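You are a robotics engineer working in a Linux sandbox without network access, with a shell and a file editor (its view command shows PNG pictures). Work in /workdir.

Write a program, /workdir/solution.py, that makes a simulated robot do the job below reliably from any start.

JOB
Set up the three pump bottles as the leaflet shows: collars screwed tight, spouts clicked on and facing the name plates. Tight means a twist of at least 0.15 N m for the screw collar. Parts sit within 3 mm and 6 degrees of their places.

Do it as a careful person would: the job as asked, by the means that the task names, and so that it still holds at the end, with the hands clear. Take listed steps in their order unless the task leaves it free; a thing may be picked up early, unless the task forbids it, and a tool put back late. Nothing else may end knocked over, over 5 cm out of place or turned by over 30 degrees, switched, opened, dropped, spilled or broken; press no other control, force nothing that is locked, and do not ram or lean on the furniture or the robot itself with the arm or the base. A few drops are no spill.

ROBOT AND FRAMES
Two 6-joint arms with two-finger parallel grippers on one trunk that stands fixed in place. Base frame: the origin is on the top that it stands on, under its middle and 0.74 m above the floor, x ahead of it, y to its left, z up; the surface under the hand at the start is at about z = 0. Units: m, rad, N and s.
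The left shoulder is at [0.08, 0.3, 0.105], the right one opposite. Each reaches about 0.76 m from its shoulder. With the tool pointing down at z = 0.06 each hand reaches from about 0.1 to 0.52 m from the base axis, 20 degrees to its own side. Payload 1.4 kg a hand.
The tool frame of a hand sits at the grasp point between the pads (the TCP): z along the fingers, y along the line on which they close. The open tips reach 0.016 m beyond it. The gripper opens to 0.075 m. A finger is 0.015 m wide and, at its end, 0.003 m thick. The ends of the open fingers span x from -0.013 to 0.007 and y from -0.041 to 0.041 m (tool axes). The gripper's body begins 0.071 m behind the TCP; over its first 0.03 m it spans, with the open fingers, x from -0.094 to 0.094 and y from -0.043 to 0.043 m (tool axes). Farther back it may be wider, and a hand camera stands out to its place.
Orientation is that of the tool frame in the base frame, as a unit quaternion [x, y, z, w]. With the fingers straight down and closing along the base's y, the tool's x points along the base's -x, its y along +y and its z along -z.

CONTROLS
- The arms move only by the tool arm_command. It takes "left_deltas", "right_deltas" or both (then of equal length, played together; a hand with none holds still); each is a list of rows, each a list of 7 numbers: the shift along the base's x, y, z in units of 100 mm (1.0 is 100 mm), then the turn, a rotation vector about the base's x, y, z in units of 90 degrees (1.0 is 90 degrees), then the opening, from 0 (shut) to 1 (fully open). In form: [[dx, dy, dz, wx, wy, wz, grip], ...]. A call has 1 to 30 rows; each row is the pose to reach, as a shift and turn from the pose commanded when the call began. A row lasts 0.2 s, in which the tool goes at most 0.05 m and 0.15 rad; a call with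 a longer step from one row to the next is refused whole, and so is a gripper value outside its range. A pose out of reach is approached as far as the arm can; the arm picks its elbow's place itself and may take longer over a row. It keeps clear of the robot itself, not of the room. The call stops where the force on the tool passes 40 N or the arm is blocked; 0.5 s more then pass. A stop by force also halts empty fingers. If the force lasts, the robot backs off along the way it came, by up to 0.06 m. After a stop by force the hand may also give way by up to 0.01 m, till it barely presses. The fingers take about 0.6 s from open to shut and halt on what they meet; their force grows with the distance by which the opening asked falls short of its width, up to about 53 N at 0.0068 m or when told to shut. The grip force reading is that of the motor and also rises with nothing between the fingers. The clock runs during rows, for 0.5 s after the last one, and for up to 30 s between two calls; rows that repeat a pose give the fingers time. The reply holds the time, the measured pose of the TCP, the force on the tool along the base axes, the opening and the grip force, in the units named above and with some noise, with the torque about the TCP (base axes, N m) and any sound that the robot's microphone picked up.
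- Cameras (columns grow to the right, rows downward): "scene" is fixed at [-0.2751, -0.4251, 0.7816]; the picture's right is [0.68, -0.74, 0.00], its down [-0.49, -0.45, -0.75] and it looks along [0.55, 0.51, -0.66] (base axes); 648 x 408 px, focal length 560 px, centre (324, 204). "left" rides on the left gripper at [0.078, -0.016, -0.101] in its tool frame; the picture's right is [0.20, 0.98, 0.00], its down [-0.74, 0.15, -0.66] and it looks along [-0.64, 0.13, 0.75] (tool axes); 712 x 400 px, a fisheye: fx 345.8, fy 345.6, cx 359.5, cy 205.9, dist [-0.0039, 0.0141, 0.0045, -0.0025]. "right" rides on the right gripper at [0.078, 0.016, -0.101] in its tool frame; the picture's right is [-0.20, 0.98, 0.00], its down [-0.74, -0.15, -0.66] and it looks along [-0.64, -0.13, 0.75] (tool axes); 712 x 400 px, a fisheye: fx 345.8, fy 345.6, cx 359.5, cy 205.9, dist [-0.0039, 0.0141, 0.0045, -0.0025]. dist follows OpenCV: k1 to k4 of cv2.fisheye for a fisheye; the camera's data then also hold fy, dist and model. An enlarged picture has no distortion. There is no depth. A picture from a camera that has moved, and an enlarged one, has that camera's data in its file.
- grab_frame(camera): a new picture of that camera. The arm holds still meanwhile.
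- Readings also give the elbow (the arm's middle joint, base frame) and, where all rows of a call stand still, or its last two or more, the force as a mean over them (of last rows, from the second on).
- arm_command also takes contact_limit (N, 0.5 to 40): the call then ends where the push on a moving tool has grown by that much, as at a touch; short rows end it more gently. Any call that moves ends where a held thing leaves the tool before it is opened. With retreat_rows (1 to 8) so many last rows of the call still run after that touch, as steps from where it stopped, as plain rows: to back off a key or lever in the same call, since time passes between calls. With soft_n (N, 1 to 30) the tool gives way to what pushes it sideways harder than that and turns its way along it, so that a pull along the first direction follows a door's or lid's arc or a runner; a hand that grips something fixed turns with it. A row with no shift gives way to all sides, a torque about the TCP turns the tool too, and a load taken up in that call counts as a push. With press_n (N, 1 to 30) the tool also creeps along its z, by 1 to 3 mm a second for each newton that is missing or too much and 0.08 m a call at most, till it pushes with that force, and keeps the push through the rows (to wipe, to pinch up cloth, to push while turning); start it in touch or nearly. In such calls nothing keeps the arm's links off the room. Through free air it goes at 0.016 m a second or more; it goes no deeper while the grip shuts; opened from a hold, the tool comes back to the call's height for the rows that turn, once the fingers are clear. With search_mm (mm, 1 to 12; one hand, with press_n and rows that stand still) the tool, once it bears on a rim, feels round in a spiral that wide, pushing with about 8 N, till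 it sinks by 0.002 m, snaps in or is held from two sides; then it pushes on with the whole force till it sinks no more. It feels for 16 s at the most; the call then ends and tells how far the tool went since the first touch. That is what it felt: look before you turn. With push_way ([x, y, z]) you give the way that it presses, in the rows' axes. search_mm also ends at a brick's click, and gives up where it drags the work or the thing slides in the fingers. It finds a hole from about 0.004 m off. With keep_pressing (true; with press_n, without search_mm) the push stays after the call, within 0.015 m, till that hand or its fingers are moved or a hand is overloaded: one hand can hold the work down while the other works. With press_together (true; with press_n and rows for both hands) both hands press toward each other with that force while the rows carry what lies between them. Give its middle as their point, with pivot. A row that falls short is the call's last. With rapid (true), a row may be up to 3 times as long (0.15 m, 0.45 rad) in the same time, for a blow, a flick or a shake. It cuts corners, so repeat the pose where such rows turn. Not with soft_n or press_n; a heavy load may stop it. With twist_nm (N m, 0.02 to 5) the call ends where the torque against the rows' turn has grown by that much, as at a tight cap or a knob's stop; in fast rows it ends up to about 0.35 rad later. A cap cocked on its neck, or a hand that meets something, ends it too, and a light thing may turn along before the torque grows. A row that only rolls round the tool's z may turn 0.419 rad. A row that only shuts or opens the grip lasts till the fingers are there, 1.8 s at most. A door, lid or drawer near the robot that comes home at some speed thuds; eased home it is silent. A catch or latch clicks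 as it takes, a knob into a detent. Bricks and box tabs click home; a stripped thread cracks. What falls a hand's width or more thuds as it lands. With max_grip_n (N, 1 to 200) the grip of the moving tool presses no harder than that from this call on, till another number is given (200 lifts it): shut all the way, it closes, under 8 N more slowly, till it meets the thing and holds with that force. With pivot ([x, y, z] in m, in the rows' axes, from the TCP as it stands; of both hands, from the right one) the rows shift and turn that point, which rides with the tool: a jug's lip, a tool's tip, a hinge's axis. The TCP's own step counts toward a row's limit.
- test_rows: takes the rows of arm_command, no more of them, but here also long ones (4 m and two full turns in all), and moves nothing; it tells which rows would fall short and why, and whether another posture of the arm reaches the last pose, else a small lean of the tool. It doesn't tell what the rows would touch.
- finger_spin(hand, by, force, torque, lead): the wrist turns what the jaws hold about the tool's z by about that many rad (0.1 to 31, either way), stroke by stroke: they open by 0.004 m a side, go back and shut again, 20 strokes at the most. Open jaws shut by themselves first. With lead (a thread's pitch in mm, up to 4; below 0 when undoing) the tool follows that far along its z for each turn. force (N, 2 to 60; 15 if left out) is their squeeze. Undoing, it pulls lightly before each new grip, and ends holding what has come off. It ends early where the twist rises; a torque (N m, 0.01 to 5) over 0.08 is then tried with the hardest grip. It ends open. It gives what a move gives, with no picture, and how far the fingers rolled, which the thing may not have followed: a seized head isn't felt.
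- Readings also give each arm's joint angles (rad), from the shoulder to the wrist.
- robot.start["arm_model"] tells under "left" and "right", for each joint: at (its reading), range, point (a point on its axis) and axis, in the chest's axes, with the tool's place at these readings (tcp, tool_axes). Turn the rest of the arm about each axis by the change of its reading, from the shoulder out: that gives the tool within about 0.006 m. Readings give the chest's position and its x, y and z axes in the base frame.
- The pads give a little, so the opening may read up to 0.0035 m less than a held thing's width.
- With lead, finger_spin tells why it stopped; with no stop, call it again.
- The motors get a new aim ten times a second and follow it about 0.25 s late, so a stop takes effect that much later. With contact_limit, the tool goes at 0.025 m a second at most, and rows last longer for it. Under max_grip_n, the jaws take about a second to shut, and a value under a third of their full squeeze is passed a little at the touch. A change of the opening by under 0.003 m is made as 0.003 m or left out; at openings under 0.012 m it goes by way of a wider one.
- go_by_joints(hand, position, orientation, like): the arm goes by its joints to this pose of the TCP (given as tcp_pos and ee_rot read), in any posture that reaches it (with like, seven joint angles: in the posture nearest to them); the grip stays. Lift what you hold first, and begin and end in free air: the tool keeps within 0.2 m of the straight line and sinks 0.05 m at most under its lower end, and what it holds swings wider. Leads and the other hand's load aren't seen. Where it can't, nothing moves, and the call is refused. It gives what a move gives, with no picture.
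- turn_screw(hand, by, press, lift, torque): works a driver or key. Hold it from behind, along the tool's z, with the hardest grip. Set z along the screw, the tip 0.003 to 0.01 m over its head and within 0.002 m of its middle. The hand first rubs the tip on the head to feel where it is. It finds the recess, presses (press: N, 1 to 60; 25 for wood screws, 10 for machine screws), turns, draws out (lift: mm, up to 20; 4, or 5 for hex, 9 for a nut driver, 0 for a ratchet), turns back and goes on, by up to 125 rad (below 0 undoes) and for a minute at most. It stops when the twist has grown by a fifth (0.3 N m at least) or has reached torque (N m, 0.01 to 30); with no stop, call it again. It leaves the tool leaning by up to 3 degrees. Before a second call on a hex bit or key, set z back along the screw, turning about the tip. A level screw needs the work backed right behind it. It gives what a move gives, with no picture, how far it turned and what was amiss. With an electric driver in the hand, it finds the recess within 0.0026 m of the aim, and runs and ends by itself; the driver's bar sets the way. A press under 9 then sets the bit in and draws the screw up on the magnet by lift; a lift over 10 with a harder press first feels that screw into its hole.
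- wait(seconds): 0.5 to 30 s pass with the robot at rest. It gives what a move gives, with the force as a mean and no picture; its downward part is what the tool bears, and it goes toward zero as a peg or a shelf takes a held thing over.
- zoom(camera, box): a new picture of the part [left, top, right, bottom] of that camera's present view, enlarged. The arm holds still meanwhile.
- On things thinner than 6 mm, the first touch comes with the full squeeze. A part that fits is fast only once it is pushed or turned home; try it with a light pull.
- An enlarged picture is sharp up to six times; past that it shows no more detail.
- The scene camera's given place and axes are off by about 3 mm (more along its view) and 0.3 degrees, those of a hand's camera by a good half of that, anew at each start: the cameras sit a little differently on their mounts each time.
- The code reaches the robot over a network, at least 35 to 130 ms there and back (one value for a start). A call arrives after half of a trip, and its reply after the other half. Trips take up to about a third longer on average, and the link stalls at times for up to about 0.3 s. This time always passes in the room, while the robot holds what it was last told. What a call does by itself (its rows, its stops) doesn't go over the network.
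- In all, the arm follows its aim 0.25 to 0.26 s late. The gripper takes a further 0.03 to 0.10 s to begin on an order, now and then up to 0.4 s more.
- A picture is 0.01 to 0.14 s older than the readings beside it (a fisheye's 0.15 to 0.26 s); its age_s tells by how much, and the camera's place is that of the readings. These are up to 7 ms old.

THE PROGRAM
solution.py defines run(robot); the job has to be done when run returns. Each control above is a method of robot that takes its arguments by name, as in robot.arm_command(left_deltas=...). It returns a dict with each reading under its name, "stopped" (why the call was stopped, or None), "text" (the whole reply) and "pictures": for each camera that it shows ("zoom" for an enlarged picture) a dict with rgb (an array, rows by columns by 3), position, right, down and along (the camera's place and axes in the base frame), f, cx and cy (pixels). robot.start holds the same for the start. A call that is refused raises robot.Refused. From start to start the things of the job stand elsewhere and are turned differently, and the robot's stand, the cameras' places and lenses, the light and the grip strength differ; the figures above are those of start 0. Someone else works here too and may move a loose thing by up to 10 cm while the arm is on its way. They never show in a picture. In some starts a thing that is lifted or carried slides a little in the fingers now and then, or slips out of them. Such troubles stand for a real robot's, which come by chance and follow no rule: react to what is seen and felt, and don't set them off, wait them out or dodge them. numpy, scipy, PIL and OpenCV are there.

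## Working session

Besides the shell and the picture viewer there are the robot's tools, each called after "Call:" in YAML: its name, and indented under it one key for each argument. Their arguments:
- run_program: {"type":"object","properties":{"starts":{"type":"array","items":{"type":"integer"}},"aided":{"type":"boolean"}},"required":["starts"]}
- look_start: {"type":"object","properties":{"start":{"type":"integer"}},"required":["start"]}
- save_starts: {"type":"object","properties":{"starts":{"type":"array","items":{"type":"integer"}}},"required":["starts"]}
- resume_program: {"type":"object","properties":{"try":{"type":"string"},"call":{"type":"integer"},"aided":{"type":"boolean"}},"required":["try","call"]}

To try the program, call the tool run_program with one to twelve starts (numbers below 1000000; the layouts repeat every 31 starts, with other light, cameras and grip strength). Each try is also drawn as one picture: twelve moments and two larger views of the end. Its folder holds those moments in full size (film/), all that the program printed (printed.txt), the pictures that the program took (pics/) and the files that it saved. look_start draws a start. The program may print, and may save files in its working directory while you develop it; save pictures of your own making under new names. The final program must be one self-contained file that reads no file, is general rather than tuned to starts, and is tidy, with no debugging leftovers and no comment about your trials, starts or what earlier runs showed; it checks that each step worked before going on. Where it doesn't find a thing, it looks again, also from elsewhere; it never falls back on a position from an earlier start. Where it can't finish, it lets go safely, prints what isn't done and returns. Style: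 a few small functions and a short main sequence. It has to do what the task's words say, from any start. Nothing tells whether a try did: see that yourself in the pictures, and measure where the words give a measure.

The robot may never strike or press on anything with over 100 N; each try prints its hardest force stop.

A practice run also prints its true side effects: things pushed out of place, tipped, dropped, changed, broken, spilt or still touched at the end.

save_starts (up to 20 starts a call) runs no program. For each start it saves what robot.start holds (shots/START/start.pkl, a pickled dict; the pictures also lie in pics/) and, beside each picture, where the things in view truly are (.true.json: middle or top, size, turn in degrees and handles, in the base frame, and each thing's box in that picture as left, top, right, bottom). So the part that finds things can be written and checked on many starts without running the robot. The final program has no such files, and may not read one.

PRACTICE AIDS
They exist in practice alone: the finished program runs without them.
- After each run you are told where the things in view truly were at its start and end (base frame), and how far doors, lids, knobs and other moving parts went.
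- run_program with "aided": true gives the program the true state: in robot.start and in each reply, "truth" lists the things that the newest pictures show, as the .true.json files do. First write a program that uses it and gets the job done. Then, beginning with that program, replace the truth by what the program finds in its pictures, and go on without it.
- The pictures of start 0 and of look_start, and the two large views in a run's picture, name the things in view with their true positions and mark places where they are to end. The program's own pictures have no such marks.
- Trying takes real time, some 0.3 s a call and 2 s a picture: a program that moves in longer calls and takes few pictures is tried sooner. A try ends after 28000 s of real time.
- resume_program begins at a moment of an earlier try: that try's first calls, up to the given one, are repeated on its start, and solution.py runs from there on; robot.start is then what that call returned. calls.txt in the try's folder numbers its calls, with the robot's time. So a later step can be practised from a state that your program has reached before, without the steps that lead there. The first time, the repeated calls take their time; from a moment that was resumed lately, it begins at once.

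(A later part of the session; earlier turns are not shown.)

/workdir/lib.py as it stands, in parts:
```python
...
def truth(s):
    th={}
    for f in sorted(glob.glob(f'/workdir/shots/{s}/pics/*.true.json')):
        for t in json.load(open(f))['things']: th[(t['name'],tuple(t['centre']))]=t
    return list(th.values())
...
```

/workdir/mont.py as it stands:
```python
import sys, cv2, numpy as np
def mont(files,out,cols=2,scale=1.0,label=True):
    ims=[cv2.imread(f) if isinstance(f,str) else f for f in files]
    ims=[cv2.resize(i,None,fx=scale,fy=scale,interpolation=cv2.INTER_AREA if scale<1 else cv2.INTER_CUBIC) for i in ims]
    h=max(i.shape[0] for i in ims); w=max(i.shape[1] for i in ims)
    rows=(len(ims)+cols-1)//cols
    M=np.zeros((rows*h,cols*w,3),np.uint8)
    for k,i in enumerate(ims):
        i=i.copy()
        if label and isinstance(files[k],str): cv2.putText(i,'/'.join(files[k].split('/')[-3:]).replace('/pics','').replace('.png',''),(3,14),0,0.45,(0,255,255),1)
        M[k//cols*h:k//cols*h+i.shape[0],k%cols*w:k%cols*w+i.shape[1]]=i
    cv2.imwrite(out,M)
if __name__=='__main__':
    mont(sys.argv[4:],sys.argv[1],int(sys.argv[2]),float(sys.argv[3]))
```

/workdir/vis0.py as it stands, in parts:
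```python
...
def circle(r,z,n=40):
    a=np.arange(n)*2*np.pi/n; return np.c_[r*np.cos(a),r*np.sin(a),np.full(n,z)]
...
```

```bash
cd /workdir && cat src/e_arm.py src/f_world.py lib.py
```

```text
# ---------------------------------------------------------------- an arm

JOINTS = [0, 1, 3, 4, 5, 6]
FRICTION = np.array([.34, 1., .9, .7, .6, .58]) * DEG
ARM_ERRORS = np.r_[np.array([2, 1, 1, 3.5, 2, 1.5]) * DEG, np.array([0, .3, .3, .5, .5, .3]),
                   np.array([.25, .1, .08, .08, .15, .1]) * DEG, doubt(6, 5, .8, 2), doubt(2, 2, .3, .5)]
OPEN = .075
WOBBLE = doubt(.5, .5, .12, .12)


def finger_balls():
    table, balls = np.array(FINGER), []
    for z in 13, 8, 2, -5, -13, -23, -35, -48, -62:
        back, outer, inner = (np.interp(z, table[:, 0], table[:, k]) for k in (1, 2, 3))
        r = max(2.5, (outer - inner) / 2)
        balls += [(x, (outer + inner) / 2, z, r) for x in np.linspace(6.5 - r, back + r, int((6.5 - back) / (r + 2)) + 1)]
    return np.array(balls + [(-80, 14, -72, 16)]) * MM


def hand_balls(side):
    body = [(x, y, -92, 20) for x in (-76, -46, -16) for y in (-26, 0, 26)] + [(-44, 0, z, 35) for z in (-120, -150)]
    stalk = [(x, -side * (x + 20) * .16, -126, 13) for x in (0, 20, 40, 60)]
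    return np.array(body + stalk + [(82, -16 * side, -112, 21)]) * MM


class Arm:
    """Kinematics with the estimated errors.  q are joint readings; each method takes stacks, too."""

    def __init__(self, belief, start, name):
        self.belief, self.name, self.side = belief, name, 1 if name == 'left' else -1
        model, chest = start['arm_model'][name], np.array(start['chest position'])
        self.zero, self.range, axes, points = (np.array(model[k])[JOINTS] for k in ('at', 'range', 'axis', 'point'))
        self.axes, self.points = unit(axes), points + chest
        self.screws = np.zeros((6, 4, 4))
        self.screws[:, :3, :3] = np.cross(np.eye(3), self.axes[:, None])
        self.screws[:, :3, 3] = -np.cross(self.axes, self.points)
        self.tool = pose(model['tcp'] + chest, Rotation.from_matrix(np.transpose(model['tool_axes'])).as_rotvec())
        self.straight = np.r_[0, self.zero[1:3], np.pi - self.zero[1:3].sum(), np.pi / 2, 0]
        self.errors, self.wobble = belief.add(ARM_ERRORS), belief.add(WOBBLE)
        self.q = self.command = self.zero
        self.lead = np.array([-FRICTION, FRICTION])
        self.held, self.opening, self.synced = None, OPEN, False
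        self.fingers = [Thing(belief, 'finger', Shape([finger_edges(s)], []), parent=self) for s in (1, -1)]
        self.read(start)
        self.camera = Frame(belief, self, inv(self.read_pose) @ camera_pose(start['pictures'][name]), doubt(1.5, 1.5, .2, .2))
        foot, shoulder, elbow, wrist, motor, _ = self.points
        bend = elbow + [.06, 0, .06]
        self.limbs = [np.vstack([np.c_[np.linspace(a, b, n), np.full(n, r)] for a, b, n, r in limb]) for limb in (
            [(foot * [1, 1, .5], shoulder, 2, .05)], [(shoulder, elbow, 7, .042)],
            [(elbow, bend, 2, .06), (bend, wrist, 6, .042)], [(wrist, motor, 3, .04)])]
        self.hand, self.finger = hand_balls(self.side), finger_balls()

    def links(self, q):
        angle = (q - self.zero)[..., None, None]
        turns = np.eye(4) + np.sin(angle) * self.screws + (1 - np.cos(angle)) * (self.screws @ self.screws)
        return list(itertools.accumulate(np.moveaxis(turns, -3, 0), np.matmul))

    def fk(self, q):
        return self.links(q)[-1] @ self.tool

    def jacobian(self, q):
        """Rows: the tool's shift and turn in the base frame.  Columns: joints."""
        links = np.stack(self.links(q), -3)
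        axes = (links[..., :3, :3] @ self.axes[..., None])[..., 0]
        lever = (links[..., 5:, :, :] @ self.tool)[..., :3, 3] - apply(links, self.points[:, None])[..., 0, :]
        return np.concatenate([np.cross(axes, lever), axes], -1).swapaxes(-1, -2)

    def ik(self, T):
        """Closed form: the last two axes meet, and the three before them are parallel."""
        links = self.links(self.straight)
        home, sign = links[-1] @ self.tool, np.sign(self.axes[[0, 4, 5], [2, 0, 2]])
        _, shoulder, elbow, wrist, motor, _ = [apply(link, p[None])[0] - self.points[0] for link, p in zip(links, self.points)]
        centre = np.r_[wrist[:2], motor[2]] + self.points[0]
        target = apply(T @ inv(home), centre[None])[..., 0, :] - self.points[0]
        swing = np.arctan2(target[..., 1], target[..., 0])
        R = (at(yaw=-swing) @ T @ inv(home))[..., :3, :3]
        pitch, roll = np.arctan2(R[..., 0, 2], R[..., 2, 2]), np.arctan2(R[..., 1, 0], R[..., 1, 1])
        shoulder, upper, fore = (v[0] + 1j * v[2] for v in (shoulder, elbow - shoulder, wrist - elbow))
        span = norm(target[..., :2], axis=-1) + 1j * (target[..., 2] + (wrist[2] - motor[2]) * np.exp(-1j * pitch)) - shoulder
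        cos = (abs(span) ** 2 + abs(upper) ** 2 - abs(fore) ** 2) / (2 * abs(span) * abs(upper))
        reached = abs(upper) * span / abs(span) * np.exp(1j * np.arccos(cos.clip(-1, 1)))
        first, second = np.angle(upper / reached), np.angle(fore / (span - reached))
        q = np.stack([sign[0] * swing, first, second - first, pitch - second,
                      -sign[1] * np.arcsin(R[..., 1, 2].clip(-1, 1)), sign[2] * roll], -1)
        return self.straight + q + 9 * (abs(cos) > .99)[..., None]

    def true_links(self, q, lag, X=None):
        X = self.belief.x if X is None else X
        offset, sag, play, base, tool = np.split(X[..., self.errors], 5, -1)
        J, T = self.jacobian(q), self.fk(q)
        weight = J[..., 2, :] + (J[..., 3:, :] * np.cross(T[..., :3, :3] @ [-.04, 0, -.12], [0, 0, 1])[..., None]).sum(-2)
        links = [moved(base) @ link for link in self.links(q + offset + .1 * sag * weight + play * np.tanh(lag / FRICTION))]
        return links[:4] + [links[5] @ self.tool @ moved(tool + X[..., self.wobble])]

    def pose(self, X=None):
        return self.true_links(self.q, self.command - self.q, X)[-1]

    def joints_for(self, T, lag=0):
        """The readings at which the tool truly is at T."""
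        aim = T
        for _ in range(3):
            q = self.ik(aim).clip(*self.range.T)
            aim = T @ inv(self.true_links(q, lag)[-1]) @ self.fk(q)
        return self.ik(aim)

    def margin(self, q):
        return np.minimum(q - self.range[:, 0], self.range[:, 1] - q).min(-1)

    def balls(self, q, width, extra=()):
        """The arm as spheres [x, y, z, radius]."""
        fingers = [(self.finger + [0, width / 2, 0, 0]) * [1, side, 1, 1] for side in (1, -1)]
        groups = zip(self.true_links(q, 0), self.limbs + [np.vstack([self.hand, *fingers, *extra])])
        return np.concatenate([np.concatenate([p, np.broadcast_to(b[:, 3:], p.shape[:-1] + (1,))], -1)
                               for link, b in groups for p in [apply(link, b[:, :3])]], -2)

    def read(self, reply):
        self.read_pose = pose(reply[self.name + '_tcp_pos'], Rotation.from_quat(reply[self.name + '_ee_rot']).as_rotvec())
        q = self.ik(self.read_pose)
        keep = np.exp(-norm(q - self.q) / .6)
        self.belief.fade(self.wobble, keep, WOBBLE * np.sqrt(1 - keep ** 2))
        self.q, self.width = q, reply[self.name + '_grip_width']
        for finger, side in zip(self.fingers, (1, -1)):
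            finger.rest = at(y=side * self.width / 2)


# ---------------------------------------------------------------- what is where

class World:
    def __init__(self, robot):
        self.robot, self.belief = robot, Belief()
        self.arms = [Arm(self.belief, robot.start, name) for name in ('left', 'right')]
        self.scene = Frame(self.belief, None, camera_pose(robot.start['pictures']['scene']), doubt(3, 5, .3, .3))
        self.lenses = {name: Picture(data) for name, data in robot.start['pictures'].items()}
        self.things = []
        self.tray, self.rack = self.add('tray', TRAY), self.add('rack', RACK, 'wood')
        self.leaflet = self.add('leaflet', LEAFLET, None)
        self.bottles = {c: self.add(c + ' bottle', BOTTLE, c) for c in POCKETS}
        self.pumps = [self.add('pump', PUMP) for _ in POCKETS]
        self.collars = [self.add('collar', COLLAR) for _ in POCKETS]
        self.spouts = [self.add('spout', SPOUT) for _ in POCKETS]
        self.plates = {c: self.add(c + ' name plate', PLATE, c) for c in POCKETS}

    def add(self, *description):
        self.things.append(Thing(self.belief, *description))
        return self.things[-1]

    def known(self):
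        return [thing for thing in self.things if thing.known()]

    def solids(self, *without):
        solids = POLE + [solid for thing in self.known() if thing not in without for solid in thing.solids()]
        return solids + [(self.tray.pose() @ place, size) for place, size in NEIGHBOURS * self.tray.known()]

    def shoot(self, arm=None, point=None, radius=.05):
        """A picture from an arm's camera or the scene's, enlarged around a point if one is given."""
        name, camera = (arm.name, arm.camera) if arm else ('scene', self.scene)
        lens = self.lenses[name]
        if point is None:
            data = self.robot.grab_frame(camera=name)['pictures'][name]
        else:
            spot = apply(inv(camera.pose()), point[None])
            half = np.clip(radius * lens.f / norm(spot), 60 if arm else 34, 195) * np.array([1 if arm else 1.588, 1])
            centre = lens.project(spot)[0].clip(half, lens.size - half)
            data = self.robot.zoom(camera=name, box=np.r_[centre - half, centre + half].tolist())['pictures']['zoom']
        picture = Picture(data)
        aim = inv((arm.read_pose if arm else np.eye(4)) @ camera.rest) @ camera_pose(data)
        picture.arm, picture.pose = arm, lambda X=None: camera.pose(X) @ aim
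        self.block_view(picture)
        table = apply(inv(picture.pose()), np.mgrid[.05:.45:.01, -.35:.25:.01, :1].reshape(3, -1).T)
        table = table[picture.inside(table)]
        table = table[picture.clear(table)]
        if point is None and len(table) > 300:
            lens.white = np.median(picture.tints(table), 0)
        picture.white = lens.white
        return picture

    def block_view(self, picture, thing=None):
        """Tell the picture what may hide the thing."""
        view = inv(picture.pose())
        picture.solids = [(view @ place, size) for place, size in self.solids(thing)]
        balls = np.vstack([arm.balls(arm.q, arm.width) for arm in self.arms if thing not in arm.fingers])
        balls[:, :3] = apply(view, balls[:, :3])
        picture.balls = balls[norm(balls[:, :3], axis=1) > balls[:, 3] + .03]

    def measure(self, picture, thing, slack=0):
        """Fit the thing and take that in if it agrees.  True, False, or None where too little shows."""
        T, J = self.belief.linear(thing.seen_from(picture))
        if not picture.inside(apply(T, thing.shape.edges[::7, :3])).any():
            return None
        self.block_view(picture, thing)
        S = J @ self.belief.P @ J.T
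        fit = picture.fit(thing.shape, T, S + np.diag(np.square(slack * np.ones(6))))
        if fit is None:
            return None
        H, b, agreement = fit[:3]
        self.note(picture, thing, T, S, slack, fit)
        if agreement > (.65 if np.any(slack) else .5):
            thing.loosen(slack * np.ones(6))
            self.belief.fuse(J, H, b)
            return True
        return False

    def note(self, *a):
        pass

    def look(self, arm=None, point=None, radius=.05):
        """Refine everything from a new picture; returns for each thing whether it was there."""
        picture = self.shoot(arm, point, radius)
        things = (arm.fingers if arm else []) + [t for t in self.known() if t is not self.leaflet]
        return {thing: self.measure(picture, thing) for thing in things}

    def find(self, picture, things, rests, region, least=.6):
        """Search the picture for lost things of one kind, and check each find in an enlarged picture."""
        self.block_view(picture)
        view, sample, ranked = inv(picture.pose()), things[0], []
        for _, T in picture.scan(sample, view, rests, region):
            fit = picture.fit(sample.shape, view @ T, np.diag(doubt(3, 1, .3, 4) ** 2))
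            if fit is not None and fit[2] > least - .1:
                ranked.append((fit[2], T @ moved(fit[3] * [1, 1, 0, 0, 0, 1])))
        return sorted(ranked, key=lambda r: -r[0])


import pickle,sys,time,json,glob,os
from mont import mont
PARTS=os.environ.get('PARTS','a_geometry b_shapes c_belief d_vision e_arm f_world').split()
for n in PARTS: exec(compile(open(f'/workdir/src/{n}.py').read(),f'/workdir/src/{n}.py','exec'))
np.set_printoptions(precision=2,suppress=True,linewidth=170)
def start(s): return pickle.load(open(f'/workdir/shots/{s}/start.pkl','rb'))
def truth(s):
    th={}
    for f in sorted(glob.glob(f'/workdir/shots/{s}/pics/*.true.json')):
        for t in json.load(open(f))['things']: th[(t['name'],tuple(t['centre']))]=t
    return list(th.values())
def dots(I,uv,col=(0,255,0),scale=1):
    for u in (uv+.5)*scale-.5: cv2.circle(I,tuple(int(x) for x in (u*8).round().clip(-1e5,1e5)),7,col,-1,cv2.LINE_AA,3)
```

```bash
cd /workdir && cat t_cal.py t_zoom.py t_scan.py; cat solution.py | head -120; ls runs runs/*; cat shots/0/pics/000_scene.true.json | head -c 1500
```

```text
from lib import *
run=sys.argv[1]
L=pickle.load(open(f'runs/{run}/log.pkl','rb'))
class Fake:
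    start=L[0]['r']
    def grab_frame(s,**k): return s.cur
    zoom=grab_frame
rb=Fake(); t0=time.time(); W=World(rb); notes=[]
W.note=lambda p,th,T,S,sl,f: notes.append((th,T,S,f))
out=[]; first=True
for i,e in enumerate(L[1:]):
    r=e['r']
    if 'cmd' in e: [a for a in W.arms if a.name==e['hand']][0].command=[a for a in W.arms if a.name==e['hand']][0].ik(e['cmd'])
    if 'left_tcp_pos' in r:
        for a in W.arms: a.read(r)
    if not r.get('pictures'): continue
    rb.cur=r
    if e['tag']=='scene':
        p=W.shoot()
        for th,yaws,reg in ((W.tray,np.arange(-9,10,3),([.15,-.5],[.5,.45])),(W.rack,np.arange(-30,31,3),([.15,-.5],[.5,.45])),(W.leaflet,np.arange(-6,7,1.5),([.4,-.5],[.65,.3]))):
            c=W.find(p,[th],at(yaw=yaws*DEG),reg); print(th.name,[(round(a,2),(T[:2,3]/MM).round()) for a,T in c]); th.put(None,c[0][1],doubt(8,.1,.05,2)); W.measure(p,th)
        reg=TABLE+W.tray.pose()[:2,3]
        for ths,yaws in [([b],np.arange(0,90,10)) for b in W.bottles.values()]+[(W.spouts,np.arange(0,360,10)),(W.collars,np.zeros(1))]:
            t1=time.time(); c=W.find(p,ths,at(yaw=yaws*DEG),reg); print(ths[0].name,[(round(a,2),(T[:2,3]/MM).round()) for a,T in c],time.time()-t1)
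            for th,(a,T) in zip(ths,c): th.put(None,T,doubt(8,.1,.1,5)); W.measure(p,th)
        for k,x in enumerate((-.062,0,.062)):
            W.pumps[k].put(W.rack,at(x,.0424,.010),doubt(.7,.3,.5,0)); W.plates[['cream','blue','red'][k]].put(W.rack,at(x,-.0297,.008),doubt(.6,.3,1.5,1))
        print([(t['name'],t['centre'][:2]) for t in truth(int(run.split('start')[1])) if 'plate' not in t['name'] and 'white' not in t['name']])
        continue
    a=[a for a in W.arms if a.name==e['hand']][0]; notes.clear(); t1=time.time()
    T0=a.pose(); keep=[]; sh=W.shoot
    W.shoot=lambda *x: keep.append(sh(*x)) or keep[-1]
    W.look(a,np.array([.3,0,0]) if e['tag']=='zoom' else None); W.shoot=sh
    print(i,a.name,e['tag'],twist(inv(T0)@a.pose())/[MM,MM,MM,DEG,DEG,DEG],' '.join(f'{th.name[:2]}{f[2]*100:.0f}' for th,T,S,f in notes),f'{time.time()-t1:.1f}s')
    p=keep[0]; I=p.data['rgb'][...,::-1].copy()
    for th in a.fingers+W.known():
        W.block_view(p,th); T=inv(p.pose())@th.pose(); E=p.visible(th.shape,T)
        if len(E): dots(I,p.outline(E,T)[0])
    out.append(I[:400])
for th in W.known(): print(th.name,twist(th.pose())/[MM,MM,MM,DEG,DEG,DEG])
for a in W.arms: print(W.belief.x[a.errors].reshape(5,6)/[[DEG]*6,[1]*6,[DEG]*6,[MM]*3+[DEG]*3,[MM]*3+[DEG]*3],W.belief.x[a.camera.block]/[MM,MM,MM,DEG,DEG,DEG])
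mont([out[i] for i in (0,1,2,7,10,20,31,32,33)],'/tmp/m.png',3,.9)
from lib import *
out=[]
for run in ('003_start1','003_start7'):
  L=pickle.load(open(f'runs/{run}/log.pkl','rb')); s=int(run.split('start')[1]); B=Belief()
  for e in L:
    r=e['r'] if isinstance(e,dict) and 'r' in e else e
    if not isinstance(r,dict): r=[x for x in e if isinstance(x,dict) and 'pictures' in x][0]
    if 'zoom' not in r.get('pictures',{}): continue
    d=r['pictures']['zoom']; p=Picture(d); V=inv(camera_pose(d))
    for t in truth(s):
        P=apply(V,np.array([t['centre']]))
        if t['name'] in('screw collar','pump spout') and norm(p.project(P)[0]-p.size/2)<70:
            c=np.array(t['centre'][:2]); res=[]
            for sh,yaws in ((COLLAR,np.zeros(1)),(SPOUT,np.arange(0,360,6))):
                cand=p.scan(Thing(B,'x',sh,None),V,at(yaw=yaws*DEG),(c-.03,c+.03))
                T=cand[0][1]; f=p.fit(sh,V@T,np.diag(doubt(3,1,.3,4)**2)); res.append((f[2],sh,T@moved(f[3]),cand[0][0]))
            print(s,t['name'],[(round(r[0],2),round(float(r[3]),2)) for r in res])
            a,sh,T,_=res[t['name']=='pump spout']; u=p.project(P)[0].astype(int); k=2.5
            I=cv2.resize(d['rgb'][...,::-1].copy(),None,fx=k,fy=k,interpolation=cv2.INTER_CUBIC); E=p.visible(sh,V@T); o,w=p.match(E,V@T,1.2)
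            uv=p.outline(E,V@T)[0]; dots(I,uv[w>.25],scale=k); dots(I,uv[w<=.25],(0,0,255),scale=k)
            u=(u*k).astype(int); out.append(I[u[1]-230:u[1]+230,u[0]-290:u[0]+290]) if t['name']=='pump spout' else 0; print((heading(T)/DEG-t['yaw']+270)%360-180)
mont(out,'/tmp/m.png',3,1)
from lib import *
out=[]
for s in range(20):
    st=start(s); B=Belief(); arms=[Arm(B,st,h) for h in('left','right')]
    d=st['pictures']['scene']; p=Picture(d); V=inv(camera_pose(d)); b=np.vstack([a.balls(a.q,.075) for a in arms]); p.balls=np.c_[apply(V,b[:,:3]),b[:,3]]
    g=np.mgrid[.05:.5:.02,-.3:.3:.02].reshape(2,-1).T; P=apply(V,np.c_[g,0*g[:,0]]); p.white=np.median(p.tints(P[p.inside(P)&p.clear(P)]),0)
    I=d['rgb'][...,::-1].copy(); t0=time.time(); res=[]
    p.balls=p.balls[:0]
    for nm,sh,col,yaws in (('tray',TRAY,'grey',np.arange(-12,13,4)),('rack',RACK,'wood',np.arange(-30,31,4))):
        c=p.scan(Thing(B,nm,sh,col),V,at(yaw=yaws*DEG),([.15,-.5],[.5,.45]))
        T=c[0][1]; f=p.fit(sh,V@T,np.diag(doubt(4,2,.2,2)**2)); T=T@moved(f[3])
        res.append(f"{nm} {T[:3,3]/MM} {heading(T)/DEG:.1f} sc {c[0][0]:.2f} {c[1][0]:.2f} sup {f[2]:.2f}")
        dots(I,p.outline(p.visible(sh,V@T),V@T)[0])
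    print(s,*res,f'{time.time()-t0:.1f}s'); out.append(I)
mont(out,'/tmp/m.png',4,.75)
import numpy as np, pickle
from scipy.spatial.transform import Rotation as Rot
def rotv(v): return Rot.from_rotvec(v).as_matrix()
def pose(R=None,p=(0,0,0)):
    T=np.eye(4); T[:3,3]=p
    if R is not None: T[:3,:3]=R
    return T
class Kin:
    def __init__(s,start,hand):
        m=start['arm_model'][hand]; k=[0,1,3,4,5,6]
        c=np.array(start['chest position'])
        s.at=np.array(m['at'])[k]; s.range=np.array(m['range'])[k]
        s.pt=np.array(m['point'])[k]+c; s.ax=np.array(m['axis'])[k]; s.ax/=np.linalg.norm(s.ax,axis=1)[:,None]
        s.T0=pose(Rot.from_matrix(np.array(m['tool_axes']).T).as_matrix(),np.array(m['tcp'])+c)
    def fk(s,q,jac=False):
        T=np.eye(4); A=[];P=[]
        for i in range(6):
            A.append(T[:3,:3]@s.ax[i]); P.append(T[:3,:3]@s.pt[i]+T[:3,3])
            R=rotv(s.ax[i]*(q[i]-s.at[i])); T=T@pose(R,s.pt[i]-R@s.pt[i])
        T=T@s.T0
        if not jac: return T
        A=np.array(A);P=np.array(P)
        return T,np.vstack([np.cross(A,T[:3,3]-P).T,A.T]),P
    def ik(s,T,q=None):
        q=(s.at if q is None else q).copy()
        for i in range(60):
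            F,J,_=s.fk(q,True)
            e=np.r_[T[:3,3]-F[:3,3],Rot.from_matrix(T[:3,:3]@F[:3,:3].T).as_rotvec()]
            if np.abs(e).max()<1e-5: return q
            W=np.r_[1,1,1,.2,.2,.2]
            d=np.linalg.solve((J.T*W**2)@J+1e-5*np.eye(6),(J.T*W**2)@e)
            q=q+d*min(1,.4/np.abs(d).max())
        return None
def down(yaw): return rotv([0,0,yaw])@np.diag([-1.,1,-1])
LOG=[]
def rec(tag,r,**k):
    LOG.append(dict(tag=tag,r=r,**k)); return r
def quat(R): return Rot.from_matrix(R).as_quat().tolist()
def reading(r,h): return pose(Rot.from_quat(r[h+'_ee_rot']).as_matrix(),r[h+'_tcp_pos'])
def qs(r,h): return np.array(r[h+'_joint angles'])[[0,1,3,4,5,6]]
def tool(p,yaw,tilt): return pose(rotv([0,0,yaw])@rotv([0,-tilt,0])@np.diag([-1.,1,-1]),p)
class Arm:
    def __init__(s,robot,h):
        s.robot=robot; s.h=h; s.k=Kin(robot.start,h); s.grip=1
    def home(s,T):
        r=rec('joints',s.robot.go_by_joints(hand=s.h,position=T[:3,3].tolist(),orientation=quat(T[:3,:3])),hand=s.h,cmd=T); s.cmd=T; s.q=s.k.ik(T); return r
    def rows(s,Ts,**kw):
        rows=[[*((T[:3,3]-s.cmd[:3,3])*10),*(Rot.from_matrix(T[:3,:3]@s.cmd[:3,:3].T).as_rotvec()/(np.pi/2)),s.grip] for T in Ts]
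        r=s.robot.arm_command(**{s.h+'_deltas':[[float(x) for x in w] for w in rows]},**kw); s.cmd=Ts[-1]; s.q=s.k.ik(s.cmd,s.q)
        return rec('rows',r,hand=s.h,cmd=s.cmd,qc=s.q)
    def goq(s,q):
        q0=s.q
        for n in range(2,200):
            Ts=[s.k.fk(q0+(q-q0)*(.5-.5*np.cos(np.pi*i/n))) for i in range(n+1)]
            if all(np.linalg.norm(a[:3,3]-b[:3,3])<.04 and Rot.from_matrix(a[:3,:3].T@b[:3,:3]).magnitude()<.14 for a,b in zip(Ts,Ts[1:])): break
        Ts=Ts[1:]
        for i in range(0,len(Ts),30): r=s.rows(Ts[i:i+30])
        return r
def proj(c,P):
    d=np.array(P)-c['position']
    return np.array([c['cx']+c['f']*(d@c['right'])/(d@c['along']),c['cy']+c['f']*(d@c['down'])/(d@c['along'])])
def run(robot):
    rec('start',robot.start); c=robot.start['pictures']['scene']
    def z(P,k):
        u,v=proj(c,P); w,h=324/k,204/k
        u=min(max(u,w),648-w); v=min(max(v,h),408-h)
        return robot.zoom(camera='scene',box=[u-w,v-h,u+w,v+h])
    try:
        arms={h:Arm(robot,h) for h in ('left','right')}
        for h,sg in (('left',1),('right',-1)):
            arms[h].home(tool([.36,.3*sg,.21],0,.5))
        a=arms['right']; a.goq(a.k.ik(tool([.2,-.55,.22],-1.,.5)))
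        a=arms['left']
        P=np.array([.27,.02,.25]); v=c['position']-P; v/=np.linalg.norm(v)
        for ax,name in ((1,'side'),(0,'front'),(2,'tip')):
            best=None
            for sg in (1,-1):
              for w in np.radians(np.arange(0,360,15)):
                u=np.cross(v,[0,0,1]); u/=np.linalg.norm(u); u=rotv(v*w)@u
                R=np.zeros((3,3)); R[:,ax]=sg*v; R[:,(ax+1)%3]=u; R[:,(ax+2)%3]=np.cross(sg*v,u)
                if name=='tip' and sg<0: continue
                if R[2,2]>.2 and name!='tip': continue
                q=a.k.ik(pose(R,P),a.q)
                if q is None or (q<a.k.range[:,0]+.05).any() or (q>a.k.range[:,1]-.05).any(): continue
                cost=np.abs(q-a.k.at).sum()+ (3 if name=='front' and sg<0 else 0)
                if best is None or cost<best[0]: best=(cost,q)
            print(name,best)
            if best is None or name=='tip': continue
            a.goq(best[1])
            for g in (1,0):
                a.grip=g; a.rows([a.cmd]); r=rec('w',robot.wait(seconds=.5))
                rec(name,z(a.cmd@np.array([-.02,0,-.09,1])[:4] [:4] if False else (a.cmd@np.array([-.02,0,-.09,1]))[:3],2.2),T=reading(r,'left'),g=r['left_grip_width'])
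            a.grip=1
        a.goq(a.k.ik(tool([.2,.0,.2],-1.2,0.3)))
        for g in (1,.8,.6,.4,.2,0):
            a.grip=g; a.rows([a.cmd]); r=rec('w',robot.wait(seconds=.5)); print(g,r['left_grip_width'],r['left_gripper_force'])
            rec('hand',robot.grab_frame(camera='left'),T=reading(r,'left'),g=r['left_grip_width'])
            if g in (1,.4,0): rec('hz',robot.zoom(camera='left',box=[230,90,490,270]),T=reading(r,'left'),g=r['left_grip_width'])
        a.goq(a.k.ik(tool([.2,.1,.06],-1.0,0.1)))
        T=a.cmd
        r=a.rows([pose(T[:3,:3],T[:3,3]-[0,0,.008*i]) for i in range(1,11)],contact_limit=5); print(r['text'])
        for i in range(2):
            r=rec('z',robot.arm_command(left_deltas=[[0,0,0,0,0,0,0]]*3)); print(r['left_tcp_pos'],r['left_ft_force'])
        r=rec('z',robot.arm_command(left_deltas=[[0,0,0,0,0,0,0]]*10,press_n=10,push_way=[0,0,-1])); print(r['text'])
        r=rec('z',robot.arm_command(left_deltas=[[0,0,0,0,0,0,0]]*3)); print(r['left_tcp_pos'],r['left_ft_force'])
        r=rec('z',robot.arm_command(left_deltas=[[0,0,.25,0,0,0,0],[0,0,.5,0,0,0,0]])); print(r['left_tcp_pos'],r['left_ft_force'])
        print(robot.test_rows(left_deltas=[[3,0,3,0,0,0,0]]))
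    finally:
        pickle.dump(LOG,open('log.pkl','wb'))
runs:
001_start0
003_start1
003_start7
004_start5
004_start7
005_start7

runs/001_start0:
calls.txt
film
film.png
pics
printed.txt
solution.py

runs/003_start1:
calls.txt
film
film.png
log.pkl
pics
printed.txt
solution.py

runs/003_start7:
calls.txt
film
film.png
log.pkl
pics
printed.txt
solution.py

runs/004_start5:
calls.txt
film
film.png
log.pkl
pics
printed.txt
solution.py

runs/004_start7:
calls.txt
film
film.png
log.pkl
pics
printed.txt
solution.py

runs/005_start7:
calls.txt
film
film.png
log.pkl
pics
printed.txt
solution.py
{"time_s": 0.0, "things": [{"name": "blue square bottle", "centre": [0.226, 0.111, 0.052], "size": [0.05, 0.05, 0.104], "yaw": 122.0, "tilt": 0, "foot_top_z": [0.0, 0.104], "box": [279, 219, 312, 274]}, {"name": "white pump", "centre": [0.383, 0.303, 0.072], "size": [0.022, 0.022, 0.124], "yaw": 75.0, "tilt": 0, "foot_top_z": [0.01, 0.134], "box": [277, 132, 288, 150]}, {"name": "blue name plate", "centre": [0.305, 0.249, 0.024], "size": [0.044, 0.004, 0.032], "yaw": -105.0, "tilt": 0, "foot_top_z": [0.008, 0.04], "box": [269, 191, 282, 211]}, {"name": "cream square bottle", "centre": [0.247, -0.179, 0.052], "size": [0.05, 0.05, 0.104], "yaw": -118.0, "tilt": 0, "foot_top_z": [0.0, 0.104], "box": [412, 295, 458, 358]}, {"name": "white pump", "centre": [0.323, 0.319, 0.072], "size": [0.022, 0.022, 0.124], "yaw": 75.0, "tilt": 0, "foot_top_z": [0.01, 0.134], "box": [251, 141, 262, 159]}, {"name": "cream name plate", "centre": [0.245, 0.265, 0.024], "size": [0.044, 0.004, 0.032], "yaw": -105.0, "tilt": 0, "foot_top_z": [0.008, 0.04], "box": [243, 201, 255, 222]}, {"name": "red square bottle", "centre": [0.455, -0.064, 0.052], "size": [0.05, 0.05, 0.104], "yaw": -16.0, "tilt": 0, "foot_top_z":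 [0.0, 0.104], "box": [425, 200, 466, 255]}, {"name": "white pump", "centre": [0.263, 0.335, 0.072], "size": [0.022, 0.022, 0.124], "yaw": 76.0, "tilt": 0, "foot_top_z": [0.01, 0.134], "box": [223, 150, 235, 169]}, {"name": "red name plate", "centre": [0.365, 0.234, 0.024], "size": [0.044, 0
```

View /workdir/start0/pics/000_scene.png

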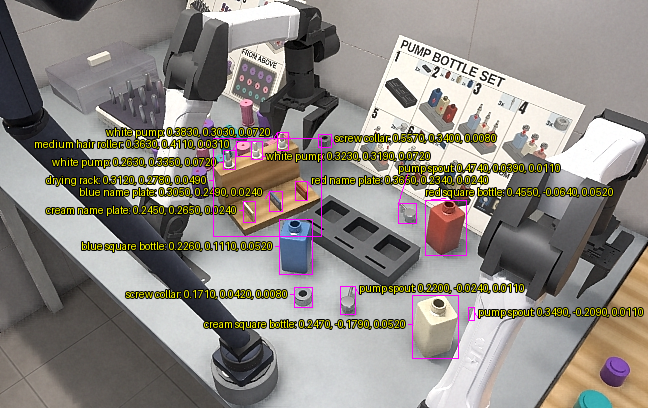

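```bash
cd /workdir && cat > t_top.py <<'EOF'
from lib import *
out=[]
for s in range(20):
    I=np.full((480,400,3),255,np.uint8)
    def px(x,y): return (int(240-(y)*400-40),int(330-x*480))
    def P(x,y): return (int(200-y*330),int(300-x*330))
    for y in (.3,-.3): cv2.circle(I,P(.06,y),14,(0,0,0),-1)
    cv2.circle(I,P(0,0),16,(90,90,90),-1)
    for t in truth(s):
        x,y,z=t['centre']; n=t['name']
        col={'blue':(255,0,0),'crea':(0,200,200),'red ':(0,0,255),'scre':(0,150,0),'pump':(200,0,200),'whit':(120,120,120)}.get(n[:4],(0,100,180))
        a,b=t['size'][:2]; c,sn=np.cos(t['yaw']*DEG),np.sin(t['yaw']*DEG)
        pts=[P(x+c*u*a/2-sn*v*b/2,y+sn*u*a/2+c*v*b/2) for u,v in((1,1),(1,-1),(-1,-1),(-1,1))]
        cv2.polylines(I,[np.array(pts)],True,col,2 if n[:4] in('scre','pump') else 1)
    cv2.putText(I,str(s),(5,90),0,.8,(0,0,0),2)
    out.append(I[60:340])
mont(out,'/tmp/m.png',5,1)
print({t['name'] for s in range(20) for t in truth(s)})
EOF
python3 t_top.py; cat runs/005_start7/calls.txt | head -20; ls runs/003_start1/pics | head -40
```

```text
{'blue square bottle', 'roller heater', 'white pump', 'medium hair roller', 'drying rack', 'blue name plate', 'screw collar', 'red square bottle', 'small hair roller', 'cream name plate', 'cream square bottle', 'pump spout', 'red name plate'}
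1 1.1 s go_by_joints
2 2.3 s go_by_joints
3 5.6 s arm_command
4 10.2 s arm_command
5 11.0 s arm_command
6 12.1 s wait
7 12.2 s zoom
8 13.4 s arm_command
9 14.5 s wait
10 14.6 s zoom
11 19.4 s arm_command
12 20.2 s arm_command
13 21.3 s wait
14 21.4 s zoom
15 22.8 s arm_command
16 23.9 s wait
17 24.0 s zoom
18 29.9 s arm_command
19 30.7 s arm_command
20 31.8 s wait
000_left.json
000_left.png
000_right.json
000_right.png
000_scene.json
000_scene.png
002_zoom.json
002_zoom.png
003_zoom.json
003_zoom.png
004_zoom.json
004_zoom.png
005_zoom.json
005_zoom.png
006_zoom.json
006_zoom.png
007_zoom.json
007_zoom.png
008_zoom.json
008_zoom.png
009_zoom.json
009_zoom.png
010_zoom.json
010_zoom.png
011_zoom.json
011_zoom.png
012_zoom.json
012_zoom.png
013_zoom.json
013_zoom.png
014_zoom.json
014_zoom.png
015_zoom.json
015_zoom.png
016_zoom.json
016_zoom.png
017_zoom.json
017_zoom.png
018_zoom.json
018_zoom.png
```

View /tmp/m.png

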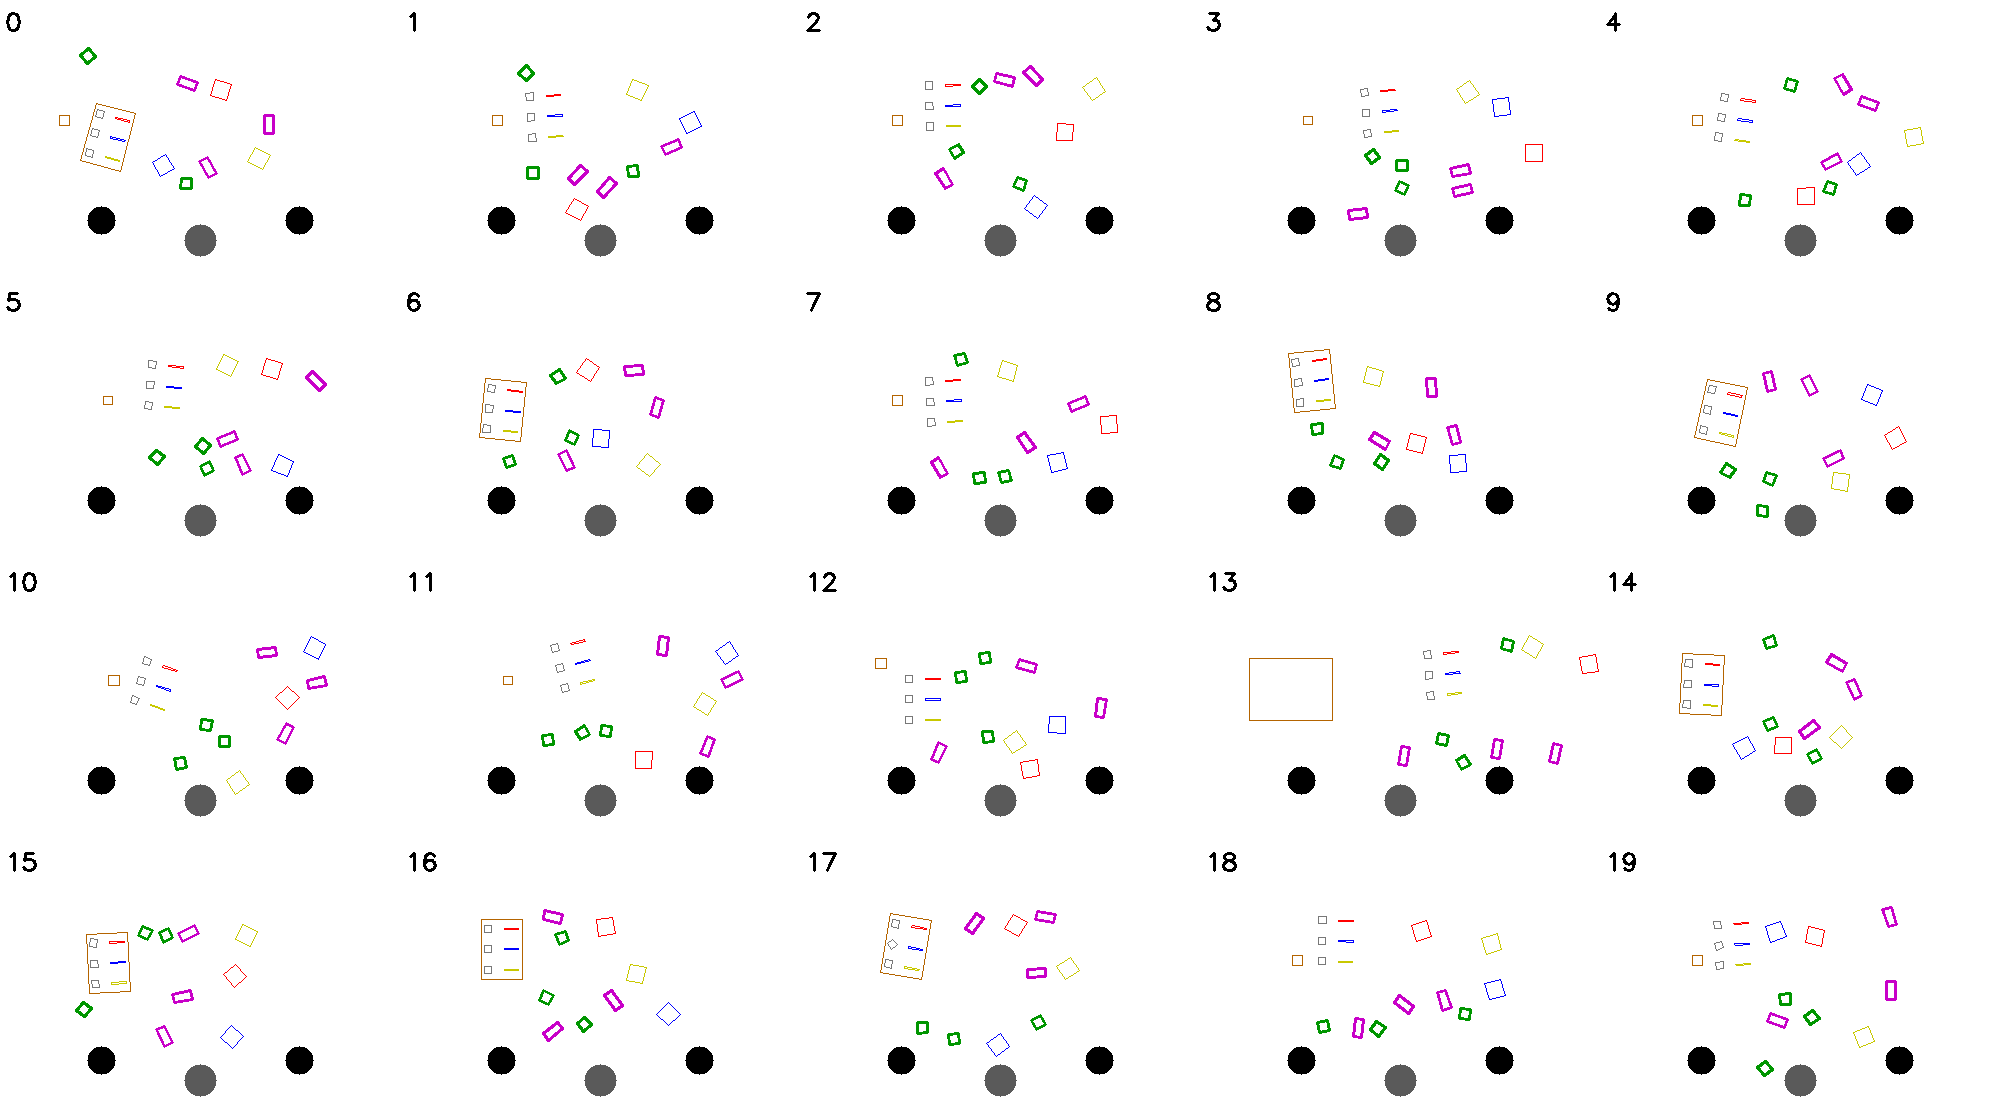

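```bash
cd /workdir && python3 mont.py /tmp/m.png 2 1.4 shots/13/pics/000_scene.png shots/13/pics/000_right.png shots/9/pics/000_scene.png runs/003_start1/pics/002_zoom.png
```

```text
(no output)
```

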